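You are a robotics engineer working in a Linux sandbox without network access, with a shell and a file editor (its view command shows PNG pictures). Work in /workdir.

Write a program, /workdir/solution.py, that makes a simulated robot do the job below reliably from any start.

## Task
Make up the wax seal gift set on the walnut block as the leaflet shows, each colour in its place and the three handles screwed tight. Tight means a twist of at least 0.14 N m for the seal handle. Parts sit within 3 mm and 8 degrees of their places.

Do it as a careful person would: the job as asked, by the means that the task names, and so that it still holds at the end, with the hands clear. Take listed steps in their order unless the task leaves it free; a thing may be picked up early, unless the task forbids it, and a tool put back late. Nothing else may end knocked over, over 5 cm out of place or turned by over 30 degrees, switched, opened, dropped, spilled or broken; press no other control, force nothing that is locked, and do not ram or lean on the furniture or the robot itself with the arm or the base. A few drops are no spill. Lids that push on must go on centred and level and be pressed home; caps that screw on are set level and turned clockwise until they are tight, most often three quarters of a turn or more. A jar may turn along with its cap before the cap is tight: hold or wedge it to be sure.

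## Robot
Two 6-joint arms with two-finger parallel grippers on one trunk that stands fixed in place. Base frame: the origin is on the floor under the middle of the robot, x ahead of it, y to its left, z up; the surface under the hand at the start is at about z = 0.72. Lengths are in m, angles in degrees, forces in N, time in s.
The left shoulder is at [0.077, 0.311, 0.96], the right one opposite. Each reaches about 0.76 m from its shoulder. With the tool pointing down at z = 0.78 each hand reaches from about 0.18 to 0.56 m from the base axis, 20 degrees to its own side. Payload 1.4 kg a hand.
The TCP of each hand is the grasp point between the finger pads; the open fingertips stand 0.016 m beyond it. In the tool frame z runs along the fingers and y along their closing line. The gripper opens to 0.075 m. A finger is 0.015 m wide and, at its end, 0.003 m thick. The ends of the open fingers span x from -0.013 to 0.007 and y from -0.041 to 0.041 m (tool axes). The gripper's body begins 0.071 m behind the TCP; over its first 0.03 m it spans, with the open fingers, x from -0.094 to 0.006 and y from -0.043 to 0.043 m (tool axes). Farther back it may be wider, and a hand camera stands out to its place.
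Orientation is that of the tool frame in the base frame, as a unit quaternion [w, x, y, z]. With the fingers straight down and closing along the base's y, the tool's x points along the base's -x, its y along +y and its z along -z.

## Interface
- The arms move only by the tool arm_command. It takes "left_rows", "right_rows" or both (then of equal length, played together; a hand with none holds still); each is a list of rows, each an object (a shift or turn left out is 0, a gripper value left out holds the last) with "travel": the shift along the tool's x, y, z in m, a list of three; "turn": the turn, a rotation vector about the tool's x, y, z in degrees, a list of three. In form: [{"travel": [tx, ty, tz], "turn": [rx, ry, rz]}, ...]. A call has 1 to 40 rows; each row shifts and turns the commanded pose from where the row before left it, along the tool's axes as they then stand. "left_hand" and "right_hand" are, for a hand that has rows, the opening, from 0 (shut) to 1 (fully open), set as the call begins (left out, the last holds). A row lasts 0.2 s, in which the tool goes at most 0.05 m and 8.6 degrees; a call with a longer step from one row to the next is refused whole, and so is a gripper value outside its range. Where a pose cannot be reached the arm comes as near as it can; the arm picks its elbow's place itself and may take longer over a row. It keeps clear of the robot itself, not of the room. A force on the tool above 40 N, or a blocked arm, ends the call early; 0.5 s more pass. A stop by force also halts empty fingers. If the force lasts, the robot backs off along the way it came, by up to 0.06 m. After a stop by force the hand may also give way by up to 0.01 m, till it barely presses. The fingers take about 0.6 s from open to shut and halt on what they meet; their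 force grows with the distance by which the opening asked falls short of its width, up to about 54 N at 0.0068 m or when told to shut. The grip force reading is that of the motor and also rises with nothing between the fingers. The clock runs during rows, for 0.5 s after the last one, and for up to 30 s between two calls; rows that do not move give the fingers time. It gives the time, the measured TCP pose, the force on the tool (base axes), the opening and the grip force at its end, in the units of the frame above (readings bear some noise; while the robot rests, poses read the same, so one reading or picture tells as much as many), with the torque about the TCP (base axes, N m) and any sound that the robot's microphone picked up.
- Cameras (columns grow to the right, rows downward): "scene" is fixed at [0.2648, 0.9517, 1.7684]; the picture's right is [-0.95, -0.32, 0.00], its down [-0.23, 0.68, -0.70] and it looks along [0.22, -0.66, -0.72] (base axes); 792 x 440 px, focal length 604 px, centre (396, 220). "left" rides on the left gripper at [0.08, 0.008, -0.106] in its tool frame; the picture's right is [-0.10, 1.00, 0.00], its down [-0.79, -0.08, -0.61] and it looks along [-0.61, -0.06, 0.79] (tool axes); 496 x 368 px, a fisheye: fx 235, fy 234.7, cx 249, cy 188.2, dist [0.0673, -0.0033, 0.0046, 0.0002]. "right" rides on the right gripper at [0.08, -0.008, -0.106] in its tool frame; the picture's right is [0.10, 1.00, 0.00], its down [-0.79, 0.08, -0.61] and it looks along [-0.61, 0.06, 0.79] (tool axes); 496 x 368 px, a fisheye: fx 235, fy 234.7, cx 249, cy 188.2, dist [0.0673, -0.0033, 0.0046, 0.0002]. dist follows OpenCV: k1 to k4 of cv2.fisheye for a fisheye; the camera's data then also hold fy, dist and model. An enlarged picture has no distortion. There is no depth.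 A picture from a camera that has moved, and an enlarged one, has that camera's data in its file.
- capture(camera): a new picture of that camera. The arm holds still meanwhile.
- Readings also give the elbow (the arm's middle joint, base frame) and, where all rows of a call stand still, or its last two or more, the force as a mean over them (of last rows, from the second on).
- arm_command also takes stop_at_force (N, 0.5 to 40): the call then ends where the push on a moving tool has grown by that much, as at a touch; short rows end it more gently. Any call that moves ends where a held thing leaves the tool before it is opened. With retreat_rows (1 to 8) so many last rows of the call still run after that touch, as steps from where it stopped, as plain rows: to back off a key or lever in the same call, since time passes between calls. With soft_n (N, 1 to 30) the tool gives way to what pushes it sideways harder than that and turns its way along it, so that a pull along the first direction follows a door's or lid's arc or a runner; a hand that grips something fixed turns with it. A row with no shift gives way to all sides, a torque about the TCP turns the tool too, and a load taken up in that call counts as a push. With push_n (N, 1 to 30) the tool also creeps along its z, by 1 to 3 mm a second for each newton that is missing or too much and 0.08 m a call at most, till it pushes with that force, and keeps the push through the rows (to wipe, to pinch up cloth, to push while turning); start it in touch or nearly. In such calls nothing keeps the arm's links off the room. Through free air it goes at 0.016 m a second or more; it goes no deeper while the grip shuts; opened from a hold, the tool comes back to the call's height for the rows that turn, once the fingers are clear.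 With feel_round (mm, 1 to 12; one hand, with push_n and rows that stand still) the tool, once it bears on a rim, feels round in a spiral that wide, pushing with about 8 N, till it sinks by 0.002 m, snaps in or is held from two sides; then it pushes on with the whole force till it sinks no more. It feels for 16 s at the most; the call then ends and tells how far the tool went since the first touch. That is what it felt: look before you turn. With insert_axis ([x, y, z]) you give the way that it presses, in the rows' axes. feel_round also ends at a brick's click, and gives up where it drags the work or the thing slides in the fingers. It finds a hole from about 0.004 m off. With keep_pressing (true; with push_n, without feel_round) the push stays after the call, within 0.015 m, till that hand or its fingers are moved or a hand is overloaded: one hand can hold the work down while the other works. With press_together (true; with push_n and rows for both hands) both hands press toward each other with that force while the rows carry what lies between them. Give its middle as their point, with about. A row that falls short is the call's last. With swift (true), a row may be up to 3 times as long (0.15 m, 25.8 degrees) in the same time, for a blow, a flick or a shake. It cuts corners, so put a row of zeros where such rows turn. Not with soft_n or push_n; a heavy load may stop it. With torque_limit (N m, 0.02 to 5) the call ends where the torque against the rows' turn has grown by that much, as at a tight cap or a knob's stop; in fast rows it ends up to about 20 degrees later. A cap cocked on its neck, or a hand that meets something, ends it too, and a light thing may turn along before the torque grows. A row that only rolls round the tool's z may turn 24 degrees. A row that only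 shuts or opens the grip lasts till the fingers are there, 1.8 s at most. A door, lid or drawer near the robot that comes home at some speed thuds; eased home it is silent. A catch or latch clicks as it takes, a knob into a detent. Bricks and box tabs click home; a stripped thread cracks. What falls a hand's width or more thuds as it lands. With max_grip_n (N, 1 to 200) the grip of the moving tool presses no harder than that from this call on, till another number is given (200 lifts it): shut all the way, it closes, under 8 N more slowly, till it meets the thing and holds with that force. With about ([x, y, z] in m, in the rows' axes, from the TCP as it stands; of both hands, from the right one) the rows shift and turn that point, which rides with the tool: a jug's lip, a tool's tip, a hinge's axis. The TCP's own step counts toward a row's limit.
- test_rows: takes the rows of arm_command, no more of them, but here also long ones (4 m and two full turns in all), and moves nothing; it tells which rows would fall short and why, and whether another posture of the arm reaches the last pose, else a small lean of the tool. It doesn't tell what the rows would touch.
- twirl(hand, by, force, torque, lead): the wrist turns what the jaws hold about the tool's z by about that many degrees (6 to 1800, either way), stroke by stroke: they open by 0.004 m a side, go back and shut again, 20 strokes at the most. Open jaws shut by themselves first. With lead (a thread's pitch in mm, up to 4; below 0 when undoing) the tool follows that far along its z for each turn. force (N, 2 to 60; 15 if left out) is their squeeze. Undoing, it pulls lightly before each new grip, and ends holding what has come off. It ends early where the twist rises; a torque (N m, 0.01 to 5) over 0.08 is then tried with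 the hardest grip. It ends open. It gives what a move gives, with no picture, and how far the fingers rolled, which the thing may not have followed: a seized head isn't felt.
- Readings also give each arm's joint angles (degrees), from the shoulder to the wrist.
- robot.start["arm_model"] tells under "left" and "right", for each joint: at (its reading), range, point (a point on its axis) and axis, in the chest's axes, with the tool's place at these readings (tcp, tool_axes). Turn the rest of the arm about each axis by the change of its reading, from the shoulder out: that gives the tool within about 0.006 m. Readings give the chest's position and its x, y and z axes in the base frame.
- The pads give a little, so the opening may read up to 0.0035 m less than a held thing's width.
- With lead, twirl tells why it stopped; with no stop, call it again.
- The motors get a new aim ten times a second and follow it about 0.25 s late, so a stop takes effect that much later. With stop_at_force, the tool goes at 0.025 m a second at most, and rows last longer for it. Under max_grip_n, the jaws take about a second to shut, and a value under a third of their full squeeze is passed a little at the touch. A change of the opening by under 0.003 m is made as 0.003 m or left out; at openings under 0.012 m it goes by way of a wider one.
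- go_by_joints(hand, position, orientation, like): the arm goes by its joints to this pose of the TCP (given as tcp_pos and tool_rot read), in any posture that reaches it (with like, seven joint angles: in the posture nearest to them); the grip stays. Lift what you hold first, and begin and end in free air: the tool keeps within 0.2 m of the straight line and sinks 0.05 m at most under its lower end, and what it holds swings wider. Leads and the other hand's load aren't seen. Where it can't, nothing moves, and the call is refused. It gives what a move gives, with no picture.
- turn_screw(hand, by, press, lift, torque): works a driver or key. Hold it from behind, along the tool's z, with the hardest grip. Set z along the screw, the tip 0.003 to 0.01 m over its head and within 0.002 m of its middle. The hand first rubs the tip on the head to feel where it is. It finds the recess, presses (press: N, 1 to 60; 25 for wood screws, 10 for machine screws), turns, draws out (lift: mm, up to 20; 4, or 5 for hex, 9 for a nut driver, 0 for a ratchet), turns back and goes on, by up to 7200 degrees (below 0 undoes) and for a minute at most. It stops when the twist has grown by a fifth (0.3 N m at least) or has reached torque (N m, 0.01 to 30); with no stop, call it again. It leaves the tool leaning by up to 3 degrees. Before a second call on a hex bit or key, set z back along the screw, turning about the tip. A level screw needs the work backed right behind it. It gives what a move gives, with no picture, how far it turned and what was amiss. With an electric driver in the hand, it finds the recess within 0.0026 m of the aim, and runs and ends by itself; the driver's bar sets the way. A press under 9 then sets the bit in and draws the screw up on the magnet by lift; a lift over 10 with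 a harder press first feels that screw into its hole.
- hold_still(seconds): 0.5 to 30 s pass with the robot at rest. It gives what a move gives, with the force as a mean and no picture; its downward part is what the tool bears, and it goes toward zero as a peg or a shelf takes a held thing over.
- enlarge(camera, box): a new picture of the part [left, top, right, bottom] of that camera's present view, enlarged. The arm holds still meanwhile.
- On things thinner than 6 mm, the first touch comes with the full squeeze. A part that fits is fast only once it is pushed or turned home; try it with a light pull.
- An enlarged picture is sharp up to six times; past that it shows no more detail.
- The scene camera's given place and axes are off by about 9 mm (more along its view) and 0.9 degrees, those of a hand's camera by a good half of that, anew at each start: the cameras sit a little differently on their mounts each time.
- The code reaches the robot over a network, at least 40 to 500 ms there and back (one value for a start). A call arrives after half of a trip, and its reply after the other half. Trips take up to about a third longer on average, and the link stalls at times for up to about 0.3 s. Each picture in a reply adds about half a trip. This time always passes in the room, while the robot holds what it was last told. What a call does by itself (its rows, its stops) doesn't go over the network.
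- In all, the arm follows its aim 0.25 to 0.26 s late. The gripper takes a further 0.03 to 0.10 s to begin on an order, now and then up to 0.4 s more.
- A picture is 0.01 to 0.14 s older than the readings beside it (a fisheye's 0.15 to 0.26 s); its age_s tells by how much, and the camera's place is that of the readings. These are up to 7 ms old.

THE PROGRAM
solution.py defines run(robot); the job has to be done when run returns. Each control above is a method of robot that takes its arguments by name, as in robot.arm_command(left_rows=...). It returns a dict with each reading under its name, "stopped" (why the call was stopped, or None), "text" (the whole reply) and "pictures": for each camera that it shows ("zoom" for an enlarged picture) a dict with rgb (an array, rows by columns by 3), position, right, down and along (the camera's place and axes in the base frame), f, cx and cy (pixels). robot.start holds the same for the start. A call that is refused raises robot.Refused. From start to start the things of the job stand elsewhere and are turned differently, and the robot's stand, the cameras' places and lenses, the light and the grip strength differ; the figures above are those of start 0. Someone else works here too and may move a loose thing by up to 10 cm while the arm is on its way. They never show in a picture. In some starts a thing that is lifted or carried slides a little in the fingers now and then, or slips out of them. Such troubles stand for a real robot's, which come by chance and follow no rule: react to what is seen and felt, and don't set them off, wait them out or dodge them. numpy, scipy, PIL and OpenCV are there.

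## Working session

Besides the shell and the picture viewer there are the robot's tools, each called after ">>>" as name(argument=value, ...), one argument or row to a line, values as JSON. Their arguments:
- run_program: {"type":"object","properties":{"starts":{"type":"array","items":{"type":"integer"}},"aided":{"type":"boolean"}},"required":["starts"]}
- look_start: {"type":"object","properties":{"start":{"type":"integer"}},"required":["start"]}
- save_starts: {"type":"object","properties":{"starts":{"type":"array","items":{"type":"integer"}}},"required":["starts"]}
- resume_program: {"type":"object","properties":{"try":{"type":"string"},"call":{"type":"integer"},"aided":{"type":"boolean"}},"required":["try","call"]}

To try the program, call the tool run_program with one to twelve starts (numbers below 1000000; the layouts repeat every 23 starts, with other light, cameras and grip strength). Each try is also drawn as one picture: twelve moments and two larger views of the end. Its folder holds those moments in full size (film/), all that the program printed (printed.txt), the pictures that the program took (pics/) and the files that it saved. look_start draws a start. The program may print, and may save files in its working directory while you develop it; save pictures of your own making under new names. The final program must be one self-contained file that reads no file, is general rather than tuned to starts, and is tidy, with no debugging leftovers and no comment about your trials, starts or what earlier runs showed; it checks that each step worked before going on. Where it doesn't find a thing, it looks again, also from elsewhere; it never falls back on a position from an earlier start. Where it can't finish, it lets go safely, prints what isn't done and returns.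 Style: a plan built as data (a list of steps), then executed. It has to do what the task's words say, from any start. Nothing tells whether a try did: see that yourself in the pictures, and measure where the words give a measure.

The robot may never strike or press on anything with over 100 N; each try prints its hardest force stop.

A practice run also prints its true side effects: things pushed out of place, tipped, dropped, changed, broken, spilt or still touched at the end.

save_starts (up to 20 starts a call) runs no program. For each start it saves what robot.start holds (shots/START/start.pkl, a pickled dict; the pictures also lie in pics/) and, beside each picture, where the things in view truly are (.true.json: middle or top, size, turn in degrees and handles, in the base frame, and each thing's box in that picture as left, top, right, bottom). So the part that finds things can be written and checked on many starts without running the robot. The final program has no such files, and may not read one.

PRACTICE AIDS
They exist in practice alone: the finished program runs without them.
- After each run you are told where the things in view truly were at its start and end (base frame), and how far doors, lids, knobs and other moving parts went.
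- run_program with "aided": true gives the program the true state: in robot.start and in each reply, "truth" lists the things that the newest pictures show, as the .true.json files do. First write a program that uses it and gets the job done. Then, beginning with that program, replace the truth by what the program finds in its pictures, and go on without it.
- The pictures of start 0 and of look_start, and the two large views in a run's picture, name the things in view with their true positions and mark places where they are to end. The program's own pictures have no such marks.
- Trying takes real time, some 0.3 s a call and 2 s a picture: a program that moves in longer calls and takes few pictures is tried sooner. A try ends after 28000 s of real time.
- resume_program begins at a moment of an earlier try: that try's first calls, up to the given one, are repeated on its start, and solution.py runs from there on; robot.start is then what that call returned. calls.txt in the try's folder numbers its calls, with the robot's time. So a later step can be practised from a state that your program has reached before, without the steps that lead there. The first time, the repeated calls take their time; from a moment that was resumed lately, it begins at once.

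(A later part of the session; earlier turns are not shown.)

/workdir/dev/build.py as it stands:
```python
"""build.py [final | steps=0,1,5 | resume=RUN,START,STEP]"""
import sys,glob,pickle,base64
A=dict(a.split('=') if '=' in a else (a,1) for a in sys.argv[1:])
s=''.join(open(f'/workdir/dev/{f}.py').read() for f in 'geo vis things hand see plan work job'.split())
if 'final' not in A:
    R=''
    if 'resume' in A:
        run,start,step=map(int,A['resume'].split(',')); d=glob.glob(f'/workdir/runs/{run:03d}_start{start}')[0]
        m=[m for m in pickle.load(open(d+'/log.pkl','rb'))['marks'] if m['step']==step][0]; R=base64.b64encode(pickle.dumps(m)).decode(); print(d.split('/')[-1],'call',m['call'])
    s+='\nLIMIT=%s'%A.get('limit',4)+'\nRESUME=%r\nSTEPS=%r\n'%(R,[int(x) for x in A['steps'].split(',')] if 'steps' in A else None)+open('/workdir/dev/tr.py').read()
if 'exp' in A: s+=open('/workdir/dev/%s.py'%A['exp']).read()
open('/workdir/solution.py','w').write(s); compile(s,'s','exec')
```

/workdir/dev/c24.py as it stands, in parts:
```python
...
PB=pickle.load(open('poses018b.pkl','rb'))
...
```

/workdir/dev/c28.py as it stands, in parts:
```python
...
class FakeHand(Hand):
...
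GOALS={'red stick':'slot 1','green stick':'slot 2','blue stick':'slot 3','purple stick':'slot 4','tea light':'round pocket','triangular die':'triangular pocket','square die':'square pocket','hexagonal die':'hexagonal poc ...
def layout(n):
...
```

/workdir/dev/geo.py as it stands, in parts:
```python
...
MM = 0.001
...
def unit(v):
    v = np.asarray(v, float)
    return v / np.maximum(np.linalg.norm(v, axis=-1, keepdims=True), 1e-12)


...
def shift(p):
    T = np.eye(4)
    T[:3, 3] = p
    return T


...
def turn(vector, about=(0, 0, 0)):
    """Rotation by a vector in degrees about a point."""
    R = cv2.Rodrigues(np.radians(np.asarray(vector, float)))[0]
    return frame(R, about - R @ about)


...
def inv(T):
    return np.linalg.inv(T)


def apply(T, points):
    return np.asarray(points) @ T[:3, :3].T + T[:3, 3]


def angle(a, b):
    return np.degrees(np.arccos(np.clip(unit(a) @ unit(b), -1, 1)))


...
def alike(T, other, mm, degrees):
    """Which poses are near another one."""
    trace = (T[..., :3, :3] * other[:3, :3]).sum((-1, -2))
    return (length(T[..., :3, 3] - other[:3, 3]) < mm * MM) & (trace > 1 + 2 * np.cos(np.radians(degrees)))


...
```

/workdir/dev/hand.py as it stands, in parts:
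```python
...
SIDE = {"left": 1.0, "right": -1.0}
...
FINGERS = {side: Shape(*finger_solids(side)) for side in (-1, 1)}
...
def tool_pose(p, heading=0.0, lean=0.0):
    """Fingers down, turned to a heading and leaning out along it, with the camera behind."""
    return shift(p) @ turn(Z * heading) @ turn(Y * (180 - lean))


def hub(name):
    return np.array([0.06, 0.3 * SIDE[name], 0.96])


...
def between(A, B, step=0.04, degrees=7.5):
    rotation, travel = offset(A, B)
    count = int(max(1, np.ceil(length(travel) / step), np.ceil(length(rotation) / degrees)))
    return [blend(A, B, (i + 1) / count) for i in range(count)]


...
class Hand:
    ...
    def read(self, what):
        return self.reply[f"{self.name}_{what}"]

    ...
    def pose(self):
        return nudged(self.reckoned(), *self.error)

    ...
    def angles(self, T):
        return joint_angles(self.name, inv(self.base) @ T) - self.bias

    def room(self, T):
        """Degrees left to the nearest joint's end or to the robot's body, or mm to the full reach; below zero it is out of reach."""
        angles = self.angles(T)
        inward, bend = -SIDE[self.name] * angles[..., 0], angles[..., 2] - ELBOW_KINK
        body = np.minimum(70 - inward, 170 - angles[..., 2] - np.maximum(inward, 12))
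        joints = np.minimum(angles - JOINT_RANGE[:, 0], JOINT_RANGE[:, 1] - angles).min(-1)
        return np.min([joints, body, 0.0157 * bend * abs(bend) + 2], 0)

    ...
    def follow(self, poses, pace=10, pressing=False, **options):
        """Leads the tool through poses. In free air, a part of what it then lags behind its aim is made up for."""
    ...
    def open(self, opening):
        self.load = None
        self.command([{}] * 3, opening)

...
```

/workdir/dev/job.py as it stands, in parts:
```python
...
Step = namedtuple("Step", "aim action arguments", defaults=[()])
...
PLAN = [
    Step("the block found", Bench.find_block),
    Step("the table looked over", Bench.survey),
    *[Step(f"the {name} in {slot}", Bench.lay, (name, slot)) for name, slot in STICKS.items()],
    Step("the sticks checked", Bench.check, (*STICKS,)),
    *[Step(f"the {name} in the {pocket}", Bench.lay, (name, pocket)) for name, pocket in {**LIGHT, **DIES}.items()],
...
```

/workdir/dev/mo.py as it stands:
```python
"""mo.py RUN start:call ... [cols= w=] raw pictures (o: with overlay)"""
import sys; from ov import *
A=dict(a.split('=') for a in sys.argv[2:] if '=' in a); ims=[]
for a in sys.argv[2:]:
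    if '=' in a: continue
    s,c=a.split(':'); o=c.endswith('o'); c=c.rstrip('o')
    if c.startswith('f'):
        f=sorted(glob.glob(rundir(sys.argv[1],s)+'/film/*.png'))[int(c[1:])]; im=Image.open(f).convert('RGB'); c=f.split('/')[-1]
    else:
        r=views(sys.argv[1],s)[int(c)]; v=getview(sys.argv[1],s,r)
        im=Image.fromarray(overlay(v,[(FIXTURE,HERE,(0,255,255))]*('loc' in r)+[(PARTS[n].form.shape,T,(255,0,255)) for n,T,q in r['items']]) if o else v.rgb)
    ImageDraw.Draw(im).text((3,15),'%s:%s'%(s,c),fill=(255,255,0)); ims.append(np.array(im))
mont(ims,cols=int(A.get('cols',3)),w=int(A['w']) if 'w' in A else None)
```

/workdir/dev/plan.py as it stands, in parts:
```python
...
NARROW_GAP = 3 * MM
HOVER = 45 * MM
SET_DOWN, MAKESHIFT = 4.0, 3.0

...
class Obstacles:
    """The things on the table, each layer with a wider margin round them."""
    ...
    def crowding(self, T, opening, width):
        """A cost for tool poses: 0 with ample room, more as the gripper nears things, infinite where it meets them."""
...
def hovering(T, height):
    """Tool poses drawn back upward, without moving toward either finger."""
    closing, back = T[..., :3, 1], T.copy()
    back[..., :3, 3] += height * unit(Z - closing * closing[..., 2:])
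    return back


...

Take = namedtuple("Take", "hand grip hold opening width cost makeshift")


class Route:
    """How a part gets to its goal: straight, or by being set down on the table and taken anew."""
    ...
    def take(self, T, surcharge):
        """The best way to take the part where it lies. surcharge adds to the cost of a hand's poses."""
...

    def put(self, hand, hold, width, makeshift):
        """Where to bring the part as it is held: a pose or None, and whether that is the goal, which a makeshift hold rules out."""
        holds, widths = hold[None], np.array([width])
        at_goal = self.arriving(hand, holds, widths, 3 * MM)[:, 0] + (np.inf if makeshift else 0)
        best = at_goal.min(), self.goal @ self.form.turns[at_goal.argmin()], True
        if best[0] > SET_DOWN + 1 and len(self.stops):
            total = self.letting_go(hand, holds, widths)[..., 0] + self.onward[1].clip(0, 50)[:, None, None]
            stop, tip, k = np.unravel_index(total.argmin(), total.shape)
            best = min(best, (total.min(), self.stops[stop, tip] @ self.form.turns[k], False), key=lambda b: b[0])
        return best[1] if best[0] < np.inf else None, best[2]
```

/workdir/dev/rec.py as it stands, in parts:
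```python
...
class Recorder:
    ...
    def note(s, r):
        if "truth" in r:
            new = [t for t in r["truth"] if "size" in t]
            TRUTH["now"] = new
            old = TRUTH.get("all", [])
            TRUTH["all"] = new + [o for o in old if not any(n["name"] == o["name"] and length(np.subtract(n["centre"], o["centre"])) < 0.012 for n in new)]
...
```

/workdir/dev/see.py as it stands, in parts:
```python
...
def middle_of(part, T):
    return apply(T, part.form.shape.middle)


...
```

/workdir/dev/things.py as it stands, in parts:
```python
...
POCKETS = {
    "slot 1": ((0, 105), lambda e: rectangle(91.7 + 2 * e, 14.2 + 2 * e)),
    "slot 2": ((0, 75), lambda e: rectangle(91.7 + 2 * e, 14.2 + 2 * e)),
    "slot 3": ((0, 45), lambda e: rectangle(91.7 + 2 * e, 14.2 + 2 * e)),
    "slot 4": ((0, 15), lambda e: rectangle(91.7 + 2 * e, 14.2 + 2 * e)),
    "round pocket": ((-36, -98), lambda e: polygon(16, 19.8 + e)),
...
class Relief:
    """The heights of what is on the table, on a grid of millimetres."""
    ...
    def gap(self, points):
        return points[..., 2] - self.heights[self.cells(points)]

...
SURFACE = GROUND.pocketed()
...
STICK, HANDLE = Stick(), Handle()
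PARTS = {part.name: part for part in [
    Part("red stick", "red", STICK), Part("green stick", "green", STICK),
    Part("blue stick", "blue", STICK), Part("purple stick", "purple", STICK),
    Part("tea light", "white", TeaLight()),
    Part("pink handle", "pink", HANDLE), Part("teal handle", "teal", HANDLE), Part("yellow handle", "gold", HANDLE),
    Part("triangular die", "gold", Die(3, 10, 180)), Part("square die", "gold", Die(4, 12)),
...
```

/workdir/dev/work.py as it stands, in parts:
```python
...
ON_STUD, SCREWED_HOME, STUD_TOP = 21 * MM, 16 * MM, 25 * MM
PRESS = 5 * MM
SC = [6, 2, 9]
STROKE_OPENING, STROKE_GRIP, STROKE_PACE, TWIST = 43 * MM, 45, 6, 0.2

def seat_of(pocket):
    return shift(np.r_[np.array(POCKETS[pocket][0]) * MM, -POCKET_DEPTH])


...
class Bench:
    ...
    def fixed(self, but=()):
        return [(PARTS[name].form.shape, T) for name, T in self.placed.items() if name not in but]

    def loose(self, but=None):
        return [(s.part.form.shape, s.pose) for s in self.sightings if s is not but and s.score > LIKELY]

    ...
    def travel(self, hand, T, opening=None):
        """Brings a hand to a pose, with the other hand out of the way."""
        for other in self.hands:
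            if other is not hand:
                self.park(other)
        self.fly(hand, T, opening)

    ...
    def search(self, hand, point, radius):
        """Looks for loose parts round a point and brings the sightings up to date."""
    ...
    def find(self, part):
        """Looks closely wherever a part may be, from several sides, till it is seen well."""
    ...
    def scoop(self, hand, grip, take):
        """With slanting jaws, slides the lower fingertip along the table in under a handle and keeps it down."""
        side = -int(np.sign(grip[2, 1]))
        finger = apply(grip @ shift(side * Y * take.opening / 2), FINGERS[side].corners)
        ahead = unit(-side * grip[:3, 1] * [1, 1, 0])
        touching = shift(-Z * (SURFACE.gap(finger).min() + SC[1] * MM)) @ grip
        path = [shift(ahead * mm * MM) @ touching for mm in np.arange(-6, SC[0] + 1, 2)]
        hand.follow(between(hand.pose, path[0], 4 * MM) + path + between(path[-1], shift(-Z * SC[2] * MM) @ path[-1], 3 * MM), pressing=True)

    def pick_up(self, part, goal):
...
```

```bash
cd /workdir/dev; mkdir -p old/v026; cp geo.py vis.py things.py hand.py see.py plan.py work.py job.py old/v026/
python3 - <<'E'
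import re
p=open('plan.py').read()
p=p.replace('''Take = namedtuple("Take", "hand grip hold opening width cost makeshift")
''','''Take = namedtuple("Take", "hand grip hold opening width cost makeshift")
Rake = namedtuple("Rake", "hand grip path opening cost")
''')
p=p.replace('''    def put(self, hand, hold, width, makeshift):''','''    def rake(self, T):
        """The best way to lay shut fingers flat over the crest of a far part and roll it nearer, or None."""
        surface, relief = apply(T, self.form.shape.surface), Relief([(self.form.shape, T)])
        crest, fingers = surface[surface[:, 2] > surface[:, 2].max() - 2 * MM].mean(0), np.r_[FINGERS[-1].surface, FINGERS[1].surface]
        overlaps, rakes = np.arange(6, 40, 3) * MM, []
        for hand, aside, lean, roll in product(self.hands, range(-12, 13, 4), (56, 62, 68), (-90, 90)):
            out = unit((crest - apply(hand.base, hub(hand.name))) * [1, 1, 0])
            flat = tool_pose(crest, np.degrees(np.arctan2(out[1], out[0])) + aside, lean) @ turn(Z * roll) @ shift(-16 * MM * Z)
            poses = np.array([shift(out * overlap) @ flat for overlap in overlaps])
            poses[:, 2, 3] -= [relief.gap(apply(P, fingers)).min() + PRESS for P in poses]
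            costs = np.interp(hand.room(poses), [5, 10, 20], [9, 3, 0], left=np.inf) - overlaps / (3 * MM)
            costs += self.obstacles.crowding(poses, *np.zeros((2, len(poses)))) + 3 * abs(out @ T[:3, 2])
            k = 2 + costs[2:].argmin()
            path = [inv(T) @ shift(out * (overlaps[i] - overlaps[k])) @ poses[i] for i in range(k, -1, -1)]
            rakes += [Rake(hand, path[0], path, 0, costs[k])] * int(costs[k] < np.inf)
        return min(rakes, key=lambda r: r.cost, default=None)

    def put(self, hand, hold, width, makeshift):''')
p=p.replace('''HOVER = 45 * MM
''','''HOVER, PRESS = 45 * MM, 5 * MM
''')
open('plan.py','w').write(p)
w=open('work.py').read()
w=w.replace('''PRESS = 5 * MM
SC = [6, 2, 9]
''','')
w=w.replace('''        touching = shift(-Z * (SURFACE.gap(finger).min() + SC[1] * MM)) @ grip
        path = [shift(ahead * mm * MM) @ touching for mm in np.arange(-6, SC[0] + 1, 2)]
        hand.follow(between(hand.pose, path[0], 4 * MM) + path + between(path[-1], shift(-Z * SC[2] * MM) @ path[-1], 3 * MM), pressing=True)
''','''        touching = shift(-Z * (SURFACE.gap(finger).min() + MM)) @ grip
        path = [shift(ahead * mm * MM) @ touching for mm in range(-6, 5, 2)]
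        path += [shift(-Z * mm * MM) @ path[-1] for mm in (3, 6, 9, 11)]
        hand.follow(between(hand.pose, path[0], 4 * MM) + path, pressing=True)

    def draw_near(self, rake, T):
        path = [T @ P for P in rake.path]
        down, up = ([shift(Z * mm * MM) @ P for mm in range(3, 22, 3)] for P in (path[0], path[-1]))
        rake.hand.follow(down[::-1] + path + up)
''')
open('work.py','w').write(w)
E
cat > x1.py <<'E'

# ---- experiment: raking far handles
def far(b):
    s = max((s for s in b.sightings if s.part.form is HANDLE and s.score > .25), key=lambda s: s.pose[0, 3]); part = s.part
    Route.onward = property(lambda R: ({h: np.zeros(len(R.holds)) for h in R.hands}, None))
    seen = b.find(part); hand = None; n = 0
    for i in range(24):
        route = Route(HANDLE, seat_of("square pocket") @ shift(Z * ON_STUD), b.hands, Obstacles(b.fixed() + b.loose(but=seen)))
        r = route.rake(seen.pose)
        if r is None: note("NO RAKE"); return
        G = seen.pose @ r.grip; over = hovering(G, HOVER)
        note("RAKE", r.hand.name, "cost %.1f n%d lean%.0f tilt%.0f room%.0f" % (r.cost, len(r.path), angle(G[:3, 2], -Z), angle(G[:3, 1], Z) - 90, r.hand.room(G)), "bulb", apply(seen.pose, 58 * MM * Z) * 1000, "axis", seen.pose[:3, 2] * 100)
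        if r.hand is hand and alike(over, hand.pose, 20, 14):
            b.draw_near(r, seen.pose); note("DRAWN", hand.read("contact_force"))
            n += 1; hand = None
            seen = b.find(part)
            if n == 6: return
            route.take(seen.pose, lambda h, T: 0)
            continue
        hand = r.hand
        b.travel(hand, over, 0)
        found = [s for s in b.search(hand, middle_of(part, seen.pose), 0.075) if s.part is part]
        if found: seen = max(found, key=lambda s: s.score)
        else: note("NOT SEEN")
PLAN[2:] = [Step("far", far)]
TRIES = 1
E
cat c28.py | head -24
cat > c64.py <<'E'
from c28 import *
def best(n):
    B=PB[n][1]; hands=[FakeHand(h,B) for h in SIDE]; W=layout(n)
    name=max([k for k in W if 'handle' in k],key=lambda k:middle_of(PARTS[k],W[k])[0]); T=W.pop(name)
    O=Obstacles([(PARTS[k].form.shape,v) for k,v in W.items()]); out='%d %s'%(n,name)
    R=Route(HANDLE,shift(np.r_[POCKETS[GOALS[name]][0],14.2]*MM),hands,O)
    import time; t=time.time(); r=R.rake(T)
    if r is None: return out+' none'
    G=T@r.grip
    return out+" %s cost %.1f n%d lean%.0f tilt%.0f room%.0f t%.1f"%(r.hand.name,r.cost,len(r.path),angle(G[:3,2],-Z),angle(G[:3,1],Z)-90,r.hand.room(G),time.time()-t)+str([((T@P)[:3,3]*1000-apply(T,.058*Z)*1000).round() for P in (r.path[0],r.path[-1])])+str(r.hand.angles(G).round())+str(T[:3,2])
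for n in [9,10,11,3]: print(best(n))
E
OMP_NUM_THREADS=1 python3 c64.py
```

```text
from c24 import *
class FakeHand(Hand):
    def __init__(s,name,B): s.name=name; s.base=inv(B); s.error=np.zeros((2,3)); s.bias=np.zeros(6); s.mount=frame(Rotation.from_matrix(np.array([[-.1*SIDE[name],1,0],[-.79,-.08*SIDE[name],-.61],[-.61,-.06*SIDE[name],.79]]).T).as_matrix(),[.08,.008*SIDE[name],-.106])
GOALS={'red stick':'slot 1','green stick':'slot 2','blue stick':'slot 3','purple stick':'slot 4','tea light':'round pocket','triangular die':'triangular pocket','square die':'square pocket','hexagonal die':'hexagonal pocket','yellow handle':'triangular pocket','teal handle':'square pocket','pink handle':'hexagonal pocket'}
def layout(n):
    TR=data(n)[1]; best={}
    for f in ('close','survey'):
        for m,i,t,S in pickle.load(open('/tmp/det_%s.pkl'%f,'rb')):
            if m!=n: continue
            for name,T,s in S:
                c=middle_of(PARTS[name],T); key,tc,tilt=min(TR,key=lambda x:length(x[1]-c))
                if key not in name or length(tc-c)>.02: continue
                mt=angle(T[:3,2],Z)
                if key=='stick':
                    if tilt==90 and abs(mt-90)>45: T=T@turn(X*90,STICK.shape.middle); mt=90
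                    mt=min(mt,180-mt)
                s-=abs(mt-tilt)/50+length(tc-c)*10
                T=shift(-Z*GROUND.widened(-1).gap(apply(T,PARTS[name].form.shape.surface)).min().clip(-.003,.003))@T
                if s>best.get(name,(-9,))[0]: best[name]=(s,T)
    return {k:v[1] for k,v in best.items()}
def one(n):
    B=PB[n][1]; hands=[FakeHand(h,B) for h in SIDE]; W=layout(n); out='%d:'%n
    for name,pocket in GOALS.items():
        if name not in W: out+=' MISSING '+name; continue
9 yellow handle right cost -4.3 n6 lean68 tilt-68 room16 t0.1[array([ 4.,  9., 14.]), array([-23.,  -2.,  17.])][ 21.  89.  43. -20. -10.  94.][-0.18  0.97  0.16]
10 pink handle right cost -3.9 n9 lean68 tilt-68 room11 t0.1[array([14., 13., 12.]), array([-30.,  -7.,  17.])][ 23.  92.  37. -17. -10.  94.][0.27 0.95 0.13]
11 yellow handle right cost -6.4 n11 lean62 tilt-62 room10 t0.1[array([21., 14., 10.]), array([-36.,  -5.,  18.])][ 17.  90.  37.  -9. -10.  95.][0.21 0.97 0.15]
3 yellow handle left cost -11.0 n12 lean56 tilt56 room22 t0.1[array([ 23., -12.,   7.]), array([-38.,  12.,  19.])][-20.  77.  62. -14.   9. -96.][0.61 0.8  0.02]
```

```bash
cd /workdir/dev; python3 build.py limit=4 exp=x1
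```

```text
(no output)
```

>>> run_program(
  starts=[9,10,11,32,33,34],
  aided=true,
)

```text
start 9: the program ran to its end; ended at 140 s after 68 calls; force stops 0; side effects: none; picture: runs/027_start9/film.png
truly, at the start (base frame, m): square seal die middle [0.613, -0.263, 0.741], turned 133.0 degrees; hexagonal seal die middle [0.428, -0.148, 0.741], turned -24.0 degrees; triangular seal die middle [0.371, 0.122, 0.732], turned 66.0 degrees; sealing wax stick middle [0.53, 0.33, 0.736], turned -92.0 degrees; sealing wax stick middle [0.382, 0.199, 0.734], turned 32.0 degrees; sealing wax stick middle [0.375, 0.401, 0.726], turned 40.0 degrees; sealing wax stick middle [0.467, 0.392, 0.736], turned 145.0 degrees; tea light middle [0.56, 0.375, 0.737], turned -84.0 degrees; seal handle middle [0.503, -0.245, 0.743], turned -175.0 degrees; seal handle middle [0.488, -0.156, 0.741], turned -23.0 degrees; seal handle middle [0.737, -0.053, 0.732], turned 7.0 degrees; walnut gift block middle [0.515, 0.025, 0.738], turned -90.0 degrees; seal set kit board middle [0.515, 0.025, 0.732], turned -90.0 degrees; folded blue t-shirt middle [0.29, -0.747, 0.751], turned -89.0 degrees; round stamp middle [0.46, -0.67, 0.736], turned -90.0 degrees; folded blue t-shirt middle [0.294, -0.754, 0.73], turned -91.0 degrees
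truly, at the end (base frame, m): square seal die middle [0.613, -0.263, 0.741], turned 133.0 degrees; hexagonal seal die middle [0.428, -0.148, 0.741], turned -24.0 degrees; triangular seal die middle [0.371, 0.122, 0.732], turned 66.0 degrees; sealing wax stick middle [0.53, 0.33, 0.736], turned -92.0 degrees; sealing wax stick middle [0.382, 0.199, 0.734], turned 32.0 degrees; sealing wax stick middle [0.375, 0.401, 0.726], turned 40.0 degrees; sealing wax stick middle [0.467, 0.392, 0.736], turned 145.0 degrees; tea light middle [0.56, 0.375, 0.737], turned -84.0 degrees; seal handle middle [0.503, -0.245, 0.743], turned -175.0 degrees; seal handle middle [0.488, -0.156, 0.741], turned -23.0 degrees; seal handle middle [0.737, -0.053, 0.732], turned 7.0 degrees; folded blue t-shirt middle [0.29, -0.747, 0.751], turned -89.0 degrees; round stamp middle [0.46, -0.67, 0.736], turned -90.0 degrees; folded blue t-shirt middle [0.294, -0.754, 0.73], turned -91.0 degrees

start 10: the program ran to its end; ended at 279 s after 116 calls; force stops 0; side effects: none; picture: runs/027_start10/film.png
truly, at the start (base frame, m): square seal die middle [0.397, -0.039, 0.741], turned 130.0 degrees; hexagonal seal die middle [0.378, -0.215, 0.732], turned 137.0 degrees; triangular seal die middle [0.447, -0.245, 0.741], turned -139.0 degrees; sealing wax stick middle [0.465, 0.415, 0.736], turned -85.0 degrees; sealing wax stick middle [0.494, 0.328, 0.736], turned -104.0 degrees; sealing wax stick middle [0.381, 0.345, 0.734], turned 67.0 degrees; sealing wax stick middle [0.375, 0.219, 0.734], turned -105.0 degrees; tea light middle [0.507, 0.493, 0.737], turned -117.0 degrees; seal handle middle [0.588, -0.309, 0.732], turned 123.0 degrees; seal handle middle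 [0.714, -0.033, 0.732], turned -99.0 degrees; seal handle middle [0.387, 0.081, 0.736], turned 143.0 degrees; folded blue t-shirt middle [0.29, -0.647, 0.751], turned -89.0 degrees; folded blue t-shirt middle [0.294, -0.654, 0.73], turned -91.0 degrees; round stamp middle [0.46, -0.57, 0.736], turned -90.0 degrees; walnut gift block middle [0.515, 0.125, 0.738], turned -90.0 degrees; seal set kit board middle [0.515, 0.125, 0.732], turned -90.0 degrees
truly, at the end (base frame, m): square seal die middle [0.39, -0.037, 0.741], turned 129.0 degrees; hexagonal seal die middle [0.373, -0.216, 0.732], turned 144.0 degrees; triangular seal die middle [0.439, -0.243, 0.741], turned -139.0 degrees; sealing wax stick middle [0.462, 0.417, 0.736], turned -85.0 degrees; sealing wax stick middle [0.49, 0.33, 0.736], turned -105.0 degrees; sealing wax stick middle [0.377, 0.347, 0.734], turned 67.0 degrees; sealing wax stick middle [0.37, 0.221, 0.734], turned -104.0 degrees; tea light middle [0.504, 0.495, 0.737], turned -117.0 degrees; seal handle middle [0.588, -0.309, 0.732], turned 123.0 degrees; seal handle middle [0.645, -0.008, 0.732], turned -19.0 degrees; seal handle middle [0.382, 0.083, 0.736], turned 146.0 degrees; folded blue t-shirt middle [0.29, -0.647, 0.751], turned -89.0 degrees; folded blue t-shirt middle [0.294, -0.654, 0.73], turned -91.0 degrees; round stamp middle [0.46, -0.57, 0.736], turned -90.0 degrees; walnut gift block middle [0.508, 0.127, 0.738], turned -90.0 degrees

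start 11: the program ran to its end; ended at 460 s after 161 calls; force stops 0; side effects: none; picture: runs/027_start11/film.png
truly, at the start (base frame, m): square seal die middle [0.459, 0.029, 0.741], turned 2.0 degrees; hexagonal seal die middle [0.511, -0.04, 0.741], turned 149.0 degrees; triangular seal die middle [0.431, 0.129, 0.737], turned -119.0 degrees; sealing wax stick middle [0.426, 0.361, 0.726], turned 154.0 degrees; sealing wax stick middle [0.547, 0.32, 0.736], turned 79.0 degrees; sealing wax stick middle [0.559, 0.513, 0.734], turned -1.0 degrees; sealing wax stick middle [0.644, 0.502, 0.735], turned -139.0 degrees; tea light middle [0.504, 0.504, 0.734], turned 125.0 degrees; seal handle middle [0.562, -0.168, 0.741], turned 9.0 degrees; seal handle middle [0.427, -0.268, 0.732], turned -129.0 degrees; seal handle middle [0.73, -0.101, 0.732], turned 48.0 degrees; walnut gift block middle [0.565, 0.125, 0.738], turned -90.0 degrees; folded blue t-shirt middle [0.34, -0.647, 0.751], turned -89.0 degrees; seal set kit board middle [0.565, 0.125, 0.732], turned -90.0 degrees; folded blue t-shirt middle [0.344, -0.654, 0.73], turned -91.0 degrees; round stamp middle [0.51, -0.57, 0.736], turned -90.0 degrees
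truly, at the end (base frame, m): square seal die middle [0.459, 0.029, 0.741], turned 2.0 degrees; hexagonal seal die middle [0.511, -0.04, 0.741], turned 149.0 degrees; triangular seal die middle [0.431, 0.129, 0.737], turned -119.0 degrees; sealing wax stick middle [0.426, 0.361, 0.726], turned 154.0 degrees; sealing wax stick middle [0.547, 0.32, 0.736], turned 79.0 degrees; sealing wax stick middle [0.559, 0.513, 0.734], turned -1.0 degrees; sealing wax stick middle [0.644, 0.502, 0.735], turned -139.0 degrees; tea light middle [0.504, 0.504, 0.734], turned 125.0 degrees; seal handle middle [0.562, -0.168, 0.741], turned 9.0 degrees; seal handle middle [0.427, -0.268, 0.732], turned -129.0 degrees; seal handle middle [0.672, -0.17, 0.741], turned -155.0 degrees; folded blue t-shirt middle [0.34, -0.647, 0.751], turned -89.0 degrees; folded blue t-shirt middle [0.344, -0.654, 0.73], turned -91.0 degrees; round stamp middle [0.51, -0.57, 0.736], turned -90.0 degrees

start 32: the program ran to its end; ended at 137 s after 66 calls; force stops 0; side effects: none; picture: runs/027_start32/film.png
truly, at the start (base frame, m): square seal die middle [0.613, -0.263, 0.741], turned 133.0 degrees; hexagonal seal die middle [0.428, -0.148, 0.741], turned -24.0 degrees; triangular seal die middle [0.371, 0.122, 0.732], turned 66.0 degrees; sealing wax stick middle [0.53, 0.33, 0.736], turned -92.0 degrees; sealing wax stick middle [0.382, 0.199, 0.734], turned 32.0 degrees; sealing wax stick middle [0.375, 0.401, 0.726], turned 40.0 degrees; sealing wax stick middle [0.467, 0.392, 0.736], turned 145.0 degrees; tea light middle [0.56, 0.375, 0.737], turned -84.0 degrees; seal handle middle [0.503, -0.245, 0.743], turned -175.0 degrees; seal handle middle [0.488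, -0.156, 0.741], turned -23.0 degrees; seal handle middle [0.737, -0.053, 0.732], turned 7.0 degrees; round stamp middle [0.46, -0.67, 0.736], turned -90.0 degrees; folded blue t-shirt middle [0.29, -0.747, 0.751], turned -89.0 degrees; walnut gift block middle [0.515, 0.025, 0.738], turned -90.0 degrees; folded blue t-shirt middle [0.294, -0.754, 0.73], turned -91.0 degrees; seal set kit board middle [0.515, 0.025, 0.732], turned -90.0 degrees
truly, at the end (base frame, m): square seal die middle [0.613, -0.263, 0.741], turned 133.0 degrees; hexagonal seal die middle [0.428, -0.148, 0.741], turned -24.0 degrees; triangular seal die middle [0.371, 0.122, 0.732], turned 66.0 degrees; sealing wax stick middle [0.53, 0.33, 0.736], turned -92.0 degrees; sealing wax stick middle [0.382, 0.199, 0.734], turned 32.0 degrees; sealing wax stick middle [0.375, 0.401, 0.726], turned 40.0 degrees; sealing wax stick middle [0.467, 0.392, 0.736], turned 145.0 degrees; tea light middle [0.56, 0.375, 0.737], turned -84.0 degrees; seal handle middle [0.503, -0.245, 0.743], turned -175.0 degrees; seal handle middle [0.488, -0.156, 0.741], turned -23.0 degrees; seal handle middle [0.737, -0.053, 0.732], turned 7.0 degrees; folded blue t-shirt middle [0.29, -0.747, 0.751], turned -89.0 degrees; round stamp middle [0.46, -0.67, 0.736], turned -90.0 degrees; folded blue t-shirt middle [0.294, -0.754, 0.73], turned -91.0 degrees

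start 33: the program ran to its end; ended at 299 s after 125 calls; force stops 0; side effects: none; picture: runs/027_start33/film.png
truly, at the start (base frame, m): square seal die middle [0.397, -0.039, 0.741], turned 130.0 degrees; hexagonal seal die middle [0.378, -0.215, 0.732], turned 137.0 degrees; triangular seal die middle [0.447, -0.245, 0.741], turned -139.0 degrees; sealing wax stick middle [0.465, 0.415, 0.736], turned -85.0 degrees; sealing wax stick middle [0.494, 0.328, 0.736], turned -104.0 degrees; sealing wax stick middle [0.381, 0.345, 0.734], turned 67.0 degrees; sealing wax stick middle [0.375, 0.219, 0.734], turned -105.0 degrees; tea light middle [0.507, 0.493, 0.737], turned -117.0 degrees; seal handle middle [0.588, -0.309, 0.732], turned 123.0 degrees; seal handle middle [0.714, -0.033, 0.732], turned -99.0 degrees; seal handle middle [0.387, 0.081, 0.736], turned 143.0 degrees; folded blue t-shirt middle [0.29, -0.647, 0.751], turned -89.0 degrees; round stamp middle [0.46, -0.57, 0.736], turned -90.0 degrees; folded blue t-shirt middle [0.294, -0.654, 0.73], turned -91.0 degrees
truly, at the end (base frame, m): square seal die middle [0.396, -0.038, 0.741], turned 130.0 degrees; hexagonal seal die middle [0.378, -0.215, 0.732], turned 137.0 degrees; triangular seal die middle [0.446, -0.244, 0.741], turned -139.0 degrees; sealing wax stick middle [0.464, 0.416, 0.736], turned -85.0 degrees; sealing wax stick middle [0.493, 0.329, 0.736], turned -104.0 degrees; sealing wax stick middle [0.38, 0.345, 0.734], turned 67.0 degrees; sealing wax stick middle [0.374, 0.22, 0.734], turned -104.0 degrees; tea light middle [0.506, 0.494, 0.737], turned -117.0 degrees; seal handle middle [0.588, -0.309, 0.732], turned 123.0 degrees; seal handle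 middle [0.613, 0.01, 0.745], turned 153.0 degrees; seal handle middle [0.386, 0.081, 0.736], turned 144.0 degrees; folded blue t-shirt middle [0.29, -0.647, 0.751], turned -89.0 degrees; folded blue t-shirt middle [0.294, -0.654, 0.73], turned -91.0 degrees; round stamp middle [0.46, -0.57, 0.736], turned -90.0 degrees; walnut gift block middle [0.513, 0.126, 0.738], turned -90.0 degrees

start 34: the program ran to its end; ended at 288 s after 120 calls; force stops 0; side effects: none; picture: runs/027_start34/film.png
truly, at the start (base frame, m): square seal die middle [0.459, 0.029, 0.741], turned 2.0 degrees; hexagonal seal die middle [0.511, -0.04, 0.741], turned 149.0 degrees; triangular seal die middle [0.431, 0.129, 0.737], turned -119.0 degrees; sealing wax stick middle [0.426, 0.361, 0.726], turned 154.0 degrees; sealing wax stick middle [0.547, 0.32, 0.736], turned 79.0 degrees; sealing wax stick middle [0.559, 0.513, 0.734], turned -1.0 degrees; sealing wax stick middle [0.644, 0.502, 0.735], turned -139.0 degrees; tea light middle [0.504, 0.504, 0.734], turned 125.0 degrees; seal handle middle [0.562, -0.168, 0.741], turned 9.0 degrees; seal handle middle [0.427, -0.268, 0.732], turned -129.0 degrees; seal handle middle [0.73, -0.101, 0.732], turned 48.0 degrees; folded blue t-shirt middle [0.34, -0.647, 0.751], turned -89.0 degrees; round stamp middle [0.51, -0.57, 0.736], turned -90.0 degrees; folded blue t-shirt middle [0.344, -0.654, 0.73], turned -91.0 degrees
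truly, at the end (base frame, m): square seal die middle [0.459, 0.029, 0.741], turned 2.0 degrees; hexagonal seal die middle [0.511, -0.04, 0.741], turned 149.0 degrees; triangular seal die middle [0.431, 0.129, 0.737], turned -119.0 degrees; sealing wax stick middle [0.426, 0.361, 0.726], turned 154.0 degrees; sealing wax stick middle [0.547, 0.32, 0.736], turned 79.0 degrees; sealing wax stick middle [0.559, 0.513, 0.734], turned -1.0 degrees; sealing wax stick middle [0.644, 0.502, 0.735], turned -139.0 degrees; tea light middle [0.504, 0.504, 0.734], turned 125.0 degrees; seal handle middle [0.562, -0.168, 0.741], turned 9.0 degrees; seal handle middle [0.427, -0.268, 0.732], turned -129.0 degrees; seal handle middle [0.636, -0.159, 0.745], turned -23.0 degrees; folded blue t-shirt middle [0.34, -0.647, 0.751], turned -89.0 degrees; folded blue t-shirt middle [0.344, -0.654, 0.73], turned -91.0 degrees; round stamp middle [0.51, -0.57, 0.736], turned -90.0 degrees
```

```bash
cd /workdir/runs; for s in 9 32 10 33 11 34; do echo "== $s"; grep -E "DRAWN|NO|SETB|take|CRASH|RAKE| ! " 027_start$s/trace.txt | awk '/RAKE/{r=$0; next} /DRAWN/{print r} {print} END{print r}' | cut -c1-200 | head -30; cat 027_start$s/printed.txt | head -5; done
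```

```text
== 9
 65  131 NO RAKE
== 32
 64  129 NO RAKE
== 10
 69  135 RAKE left cost -3.2 n7 lean68 tilt68 room10 bulb [ 215.  -138.7  -12. ] axis [30.7 94.8  8.7]
 71  144 DRAWN [4.4, -1.3, -2.9]
 74  151  take left MAKESHIFT cost 15.3 w27 open33 lean55 roll-53 skew0 room23
 77  159 RAKE left cost -8.4 n12 lean68 tilt68 room11 bulb [ 198.4 -134.1  -12.1] axis [27.6 95.7  9.1]
 79  169 DRAWN [2.4, -0.8, -2.2]
 82  176  take left MAKESHIFT cost 10.1 w27 open33 lean45 roll-42 skew0 room22
 85  184 RAKE left cost -11.2 n12 lean56 tilt56 room21 bulb [ 169.1 -125.8  -12.3] axis [26.2 96.2  8.3]
 87  194 DRAWN [2.2, -0.4, -2.8]
 90  200  take left MAKESHIFT cost 9.6 w27 open33 lean42 roll-41 skew0 room23
 93  208 RAKE left cost -11.6 n12 lean62 tilt62 room28 bulb [ 165.5 -122.1  -12.2] axis [37.2 92.3 10.1]
 95  218 DRAWN [1.1, 0.2, -1.5]
 98  224  take left MAKESHIFT cost 11.8 w27 open33 lean42 roll-42 skew0 room15
101  233 RAKE left cost -11.6 n12 lean68 tilt68 room26 bulb [ 177.9 -128.5  -12.1] axis [47.9 87.1 10.5]
103  242 DRAWN [1.1, -1.0, -2.0]
106  249  take left MAKESHIFT cost 9.4 w27 open33 lean48 roll43 skew0 room26
109  257 RAKE left cost -11.8 n12 lean62 tilt62 room28 bulb [ 165.  -123.5  -12.3] axis [44.1 89.3  9.3]
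111  265 DRAWN [2.0, -0.8, -2.0]
109  257 RAKE left cost -11.8 n12 lean62 tilt62 room28 bulb [ 165.  -123.5  -12.3] axis [44.1 89.3  9.3]
== 33
 68  137 RAKE left cost -5.1 n9 lean68 tilt68 room10 bulb [ 209.  -139.3  -13.2] axis [29.4 95.1  9.3]
 71  147 DRAWN [-0.3, 0.5, -0.7]
 76  161  take left MAKESHIFT cost 13.2 w27 open39 lean51 roll-49 skew0 room28
 81  176 RAKE left cost -11.0 n12 lean68 tilt68 room19 bulb [ 186.1 -131.8  -13.5] axis [30.4 94.8  9.3]
 84  186 DRAWN [2.2, -0.5, -2.8]
 88  194  take left MAKESHIFT cost 9.3 w27 open33 lean45 roll-42 skew0 room29
 91  202 RAKE left cost -11.3 n12 lean56 tilt56 room22 bulb [ 161.7 -123.3  -13.6] axis [27.7 95.6  9.8]
 93  210 DRAWN [1.7, -1.0, -2.0]
 97  219  take left MAKESHIFT cost 9.3 w27 open33 lean43 roll-42 skew0 room26
100  227 RAKE left cost -11.6 n12 lean56 tilt56 room22 bulb [ 164.9 -122.2  -13.4] axis [37.  92.2 11. ]
102  235 DRAWN [2.8, -1.3, -2.7]
105  243  take left MAKESHIFT cost 10.9 w27 open33 lean42 roll40 skew0 room16
108  250 RAKE left cost -11.7 n12 lean56 tilt56 room22 bulb [ 170.6 -124.4  -13.3] axis [44.3 89.2  9.1]
110  260 DRAWN [2.3, -0.7, -2.5]
114  268  take right MAKESHIFT cost 12.8 w27 open39 lean48 roll29 skew0 room21
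117  275 RAKE left cost -11.4 n12 lean56 tilt56 room34 bulb [ 139.6 -111.8  -14.6] axis [24.5 96.9 -4.4]
119  284 DRAWN [0.6, 0.2, -1.7]
117  275 RAKE left cost -11.4 n12 lean56 tilt56 room34 bulb [ 139.6 -111.8  -14.6] axis [24.5 96.9 -4.4]
== 11
 68  134 RAKE right cost -6.0 n8 lean62 tilt62 room19 bulb [ 164.8 -209.9  -14.4] axis [27.2 95.8  9.2]
 70  143 DRAWN [2.3, 0.9, -1.9]
 73  151  take right MAKESHIFT cost 10.6 w27 open39 lean54 roll35 skew0 room24
 76  159 RAKE right cost -11.0 n12 lean56 tilt-56 room23 bulb [ 139.2 -226.2  -14.9] axis [ 6.4 99.4  9.1]
 78  170 DRAWN [2.4, 0.9, -2.5]
 81  177  take left  cost inf w27 open49 lean66 roll0 skew0 room-879
 84  186 RAKE right cost -1.5 n6 lean68 tilt-68 room12 bulb [ 195.  -241.4  -14.2] axis [37.  92.4 10.2]
 86  195 DRAWN [2.8, 0.1, -2.0]
 89  202  take right MAKESHIFT cost 13.0 w27 open39 lean53 roll41 skew0 room16
 93  212 RAKE right cost -5.4 n8 lean62 tilt-62 room17 bulb [ 178.2 -250.3  -14.3] axis [24.8 96.3 10.6]
 95  222 DRAWN [2.1, 0.3, -1.9]
 98  229  take right MAKESHIFT cost 9.5 w27 open33 lean43 roll35 skew0 room18
101  238 RAKE right cost -11.0 n12 lean56 tilt-56 room23 bulb [ 146.2 -262.2  -15.3] axis [ 8.1 99.4  7.9]
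103  248 DRAWN [1.1, 0.6, -2.2]
106  254  take right MAKESHIFT cost 10.1 w27 open39 lean45 roll34 skew0 room36
153  435 RAKE right cost -11.9 n12 lean56 tilt56 room29 bulb [ 120.8 -269.8   -8.8] axis [-10.   99.1   9.4]
155  445 DRAWN [2.9, 1.2, -2.6]
153  435 RAKE right cost -11.9 n12 lean56 tilt56 room29 bulb [ 120.8 -269.8   -8.8] axis [-10.   99.1   9.4]
== 34
 70  133 RAKE right cost -5.7 n9 lean62 tilt62 room15 bulb [ 166.  -206.3  -14.2] axis [25.5 95.9 12. ]
 72  142 DRAWN [2.5, 1.4, -1.7]
 75  150  take right MAKESHIFT cost 10.6 w27 open33 lean53 roll34 skew0 room19
 78  158 RAKE right cost -11.0 n12 lean56 tilt-56 room23 bulb [ 136.7 -225.8  -15.8] axis [ 7.8 99.6  4.8]
 80  169 DRAWN [1.0, 0.6, -2.2]
 83  176  take left  cost inf w27 open49 lean66 roll-1 skew0 room-1073
 87  185 RAKE right cost -11.4 n12 lean56 tilt-56 room23 bulb [ 134.7 -233.   -15.4] axis [-4.  99.7  6.7]
 89  196 DRAWN [-0.8, -0.6, -1.9]
 92  202  take right MAKESHIFT cost 9.6 w27 open39 lean46 roll34 skew0 room34
 95  212 RAKE right cost -11.5 n12 lean56 tilt-56 room20 bulb [ 121.4 -230.2   -9.3] axis [-5.2 99.7  6.1]
 97  222 DRAWN [1.4, -0.5, -0.8]
101  229  take right MAKESHIFT cost 7.2 w27 open39 lean36 roll28 skew0 room21
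104  238 RAKE right cost -12.1 n12 lean56 tilt56 room37 bulb [ 106.  -243.7   -5.1] axis [-22.3  96.9  11.1]
106  247 DRAWN [3.1, 1.3, -2.4]
109  253  take right MAKESHIFT cost 7.2 w27 open33 lean26 roll-26 skew0 room28
112  261 RAKE right cost -12.1 n12 lean56 tilt56 room42 bulb [  72.8 -254.4   -1.9] axis [-33.6  93.6  10.5]
114  271 DRAWN [1.1, 1.2, -2.9]
112  261 RAKE right cost -12.1 n12 lean56 tilt56 room42 bulb [  72.8 -254.4   -1.9] axis [-33.6  93.6  10.5]
```

```bash
cd /workdir/runs; tail -22 027_start9/trace.txt | cut -c1-260; tail -8 027_start32/trace.txt | cut -c1-260; grep anchor 027_start9/trace.txt | cut -c1-200; cd ../dev; python3 mo.py 27 9:65o 32:64o 9:f11 cols=3 w=500
```

```text
 34   65    anchor right 4 innov [ 0.4 -0.  -0. ] [ 0.1 -2.4  0.6] bias [-0.5  1.  -1.4 -5.4  0.6 -0.1] base [546.2  27.7 744.8]
 36   73 STEP 1 the table looked over cpu 19
 39   78    loc q0.61 shown0.45 [-0.4 -0.6 -0. ] [ 0.5 -2.9  0.6]
 39   78    anchor left 5 innov [-0.4 -0.6 -0. ] [ 0.5 -2.9  0.6] bias [ 0.7 -0.3  0.4  0.4 -0.5  0.5] base [516.3  28.3 750.2]
 39   78    see red stick 0.17 [286 176 -21] t0; purple st 0.23 [259 123 -20] t0; yellow ha 0.72 [225 -81 -16] t85
 42   85    see red stick 0.55 [ 10 309 -11] t4; purple st 0.55 [-51 372 -12] t8 TRUE[ 3 -5  0] t0; tea light 0.72 [ 40 354 -11] t2; yellow ha 0.19 [288 217 -15] t82
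 45   92    see red stick 0.50 [  2 309  -6] t7; blue stic 0.72 [-150  378  -21] t90; purple st 0.73 [-59 369 -12] t1; tea light 0.76 [ 31 353 -10] t2
 48   98    loc q0.49 shown0.57 [ 0.2 -0.4  0.2] [ 1.  -0.5  2.4]
 48   98    anchor left 6 innov [ 0.2 -0.4  0.2] [ 1.  -0.5  2.4] bias [ 0.7  0.3 -0.5  0.7 -0.4  0.4] base [518.1  27.2 749.7]
 48   98    see green sti 0.71 [-133  174  -12] t20; triangula 0.41 [-139   94  -15] t1; yellow ha 0.41 [ -79 -185   -7] t83
 53  109    loc q0.54 shown0.55 [-0.4 -0.1 -0.4] [ 2.1 -0.1  1.4]
 53  109    anchor right 5 innov [-0.4 -0.1 -0.4] [ 2.1 -0.1  1.4] bias [-0.2  1.4 -2.4 -4.8  0.4  0.2] base [545.9  29.9 746.1]
 53  109    see green sti 0.48 [-133  175  -14] t16; pink hand 0.59 [ -27 -182   -6] t82; teal hand 0.58 [ -11 -272   -5] t89; hexagonal 0.53 [ -87 -173   -6] t1; triangula 0.59 [-139   95  -15] t2
 56  115    see pink hand 0.41 [ -36 -183   -5] t80; teal hand 0.73 [ -20 -272   -5] t92
 59  120    see teal hand 0.56 [ -19 -275   -6] t90 TRUE[7 5 1] t91; square di 0.54 [  89 -293   -6] t1
 62  125    loc q0.61 shown0.45 [ 0.  -0.4  0.2] [0.2 3.3 0.4]
 62  125    anchor right 6 innov [ 0.  -0.4  0.2] [0.2 3.3 0.4] bias [ 0.1  1.1 -2.2 -4.7  0.3  0.5] base [544.   31.  747.1]
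 62  125    see pink hand 0.65 [ -27 -181   -7] t83 TRUE[0 0 0] t83; teal hand 0.55 [ -11 -270   -5] t89 TRUE[-1  0  0] t91; square di 0.43 [  99 -288   -7] t1; yellow ha 0.79 [223 -78 -15] t81
 62  125 STEP 2 far cpu 37
 65  131    see yellow ha 0.67 [223 -80 -16] t85
 65  131 NO RAKE
 68  140 END cpu 38
 57  117    see teal hand 0.54 [ -16 -275   -6] t91; square di 0.59 [  92 -294   -6] t1
 60  122    loc q0.63 shown0.45 [-0.  -0.5  0.2] [-0.2  3.3  1.3]
 60  122    anchor right 6 innov [-0.  -0.5  0.2] [-0.2  3.3  1.3] bias [ 0.   0.8 -2.4 -4.5  0.4  0.6] base [544.1  30.8 751.4]
 60  122    see pink hand 0.63 [ -27 -181   -7] t83 TRUE[0 0 0] t83; teal hand 0.52 [ -11 -270   -5] t90 TRUE[-1  0  0] t91; square di 0.48 [  99 -288   -6] t0; yellow ha 0.77 [223 -78 -15] t81
 60  122 STEP 2 far cpu 37
 64  129    see yellow ha 0.74 [223 -79 -16] t84
 64  129 NO RAKE
 66  137 END cpu 39
  8   12    anchor left 1 innov [0.1 0.5 0. ] [ 2.5 -0.2  1. ] bias [ 0.1  0.2  0.1  0.2 -0.2 -0. ] base [516.8  24.5 746.5]
 11   17    anchor left 2 innov [ 0.1 -0.   0.2] [ 2.1  2.5 -1.7] bias [ 1.4  0.5 -0.1  0.  -0.5  1.1] base [522.3  30.9 746.2]
 14   24    anchor left 3 innov [-0.   0.5 -0.1] [ 0.6 -1.3 -0.4] bias [ 0.7  0.3 -0.2  0.5 -0.4  0.5] base [518.1  27.4 748.2]
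 17   30    anchor left 4 innov [-0.1  0.1  0.1] [ 1.6  1.7 -0.4] bias [ 1.2  0.4 -0.5  0.7 -0.6  0.9] base [519.9  30.2 749. ]
 24   45    anchor right 1 innov [ 3.  -5.  -0.1] [-24.3 -14.2 -13.2] bias [-0.2 -2.2 -1.2 -2.4  0.3  0.1] base [531.1  19.5 762. ]
 28   51    anchor right 2 innov [ 0.5 -0.  -0.2] [-4.9 -3.6 -7. ] bias [-0.4  1.  -2.1 -4.7  0.6  0.1] base [545.2  28.2 747.7]
 31   59    anchor right 3 innov [-0.5 -0.1  0.1] [-0.8  0.5 -0.2] bias [-0.2  1.  -2.1 -4.7  0.4  0.2] base [544.5  29.1 747.9]
 34   65    anchor right 4 innov [ 0.4 -0.  -0. ] [ 0.1 -2.4  0.6] bias [-0.5  1.  -1.4 -5.4  0.6 -0.1] base [546.2  27.7 744.8]
 39   78    anchor left 5 innov [-0.4 -0.6 -0. ] [ 0.5 -2.9  0.6] bias [ 0.7 -0.3  0.4  0.4 -0.5  0.5] base [516.3  28.3 750.2]
 48   98    anchor left 6 innov [ 0.2 -0.4  0.2] [ 1.  -0.5  2.4] bias [ 0.7  0.3 -0.5  0.7 -0.4  0.4] base [518.1  27.2 749.7]
 53  109    anchor right 5 innov [-0.4 -0.1 -0.4] [ 2.1 -0.1  1.4] bias [-0.2  1.4 -2.4 -4.8  0.4  0.2] base [545.9  29.9 746.1]
 62  125    anchor right 6 innov [ 0.  -0.4  0.2] [0.2 3.3 0.4] bias [ 0.1  1.1 -2.2 -4.7  0.3  0.5] base [544.   31.  747.1]
```

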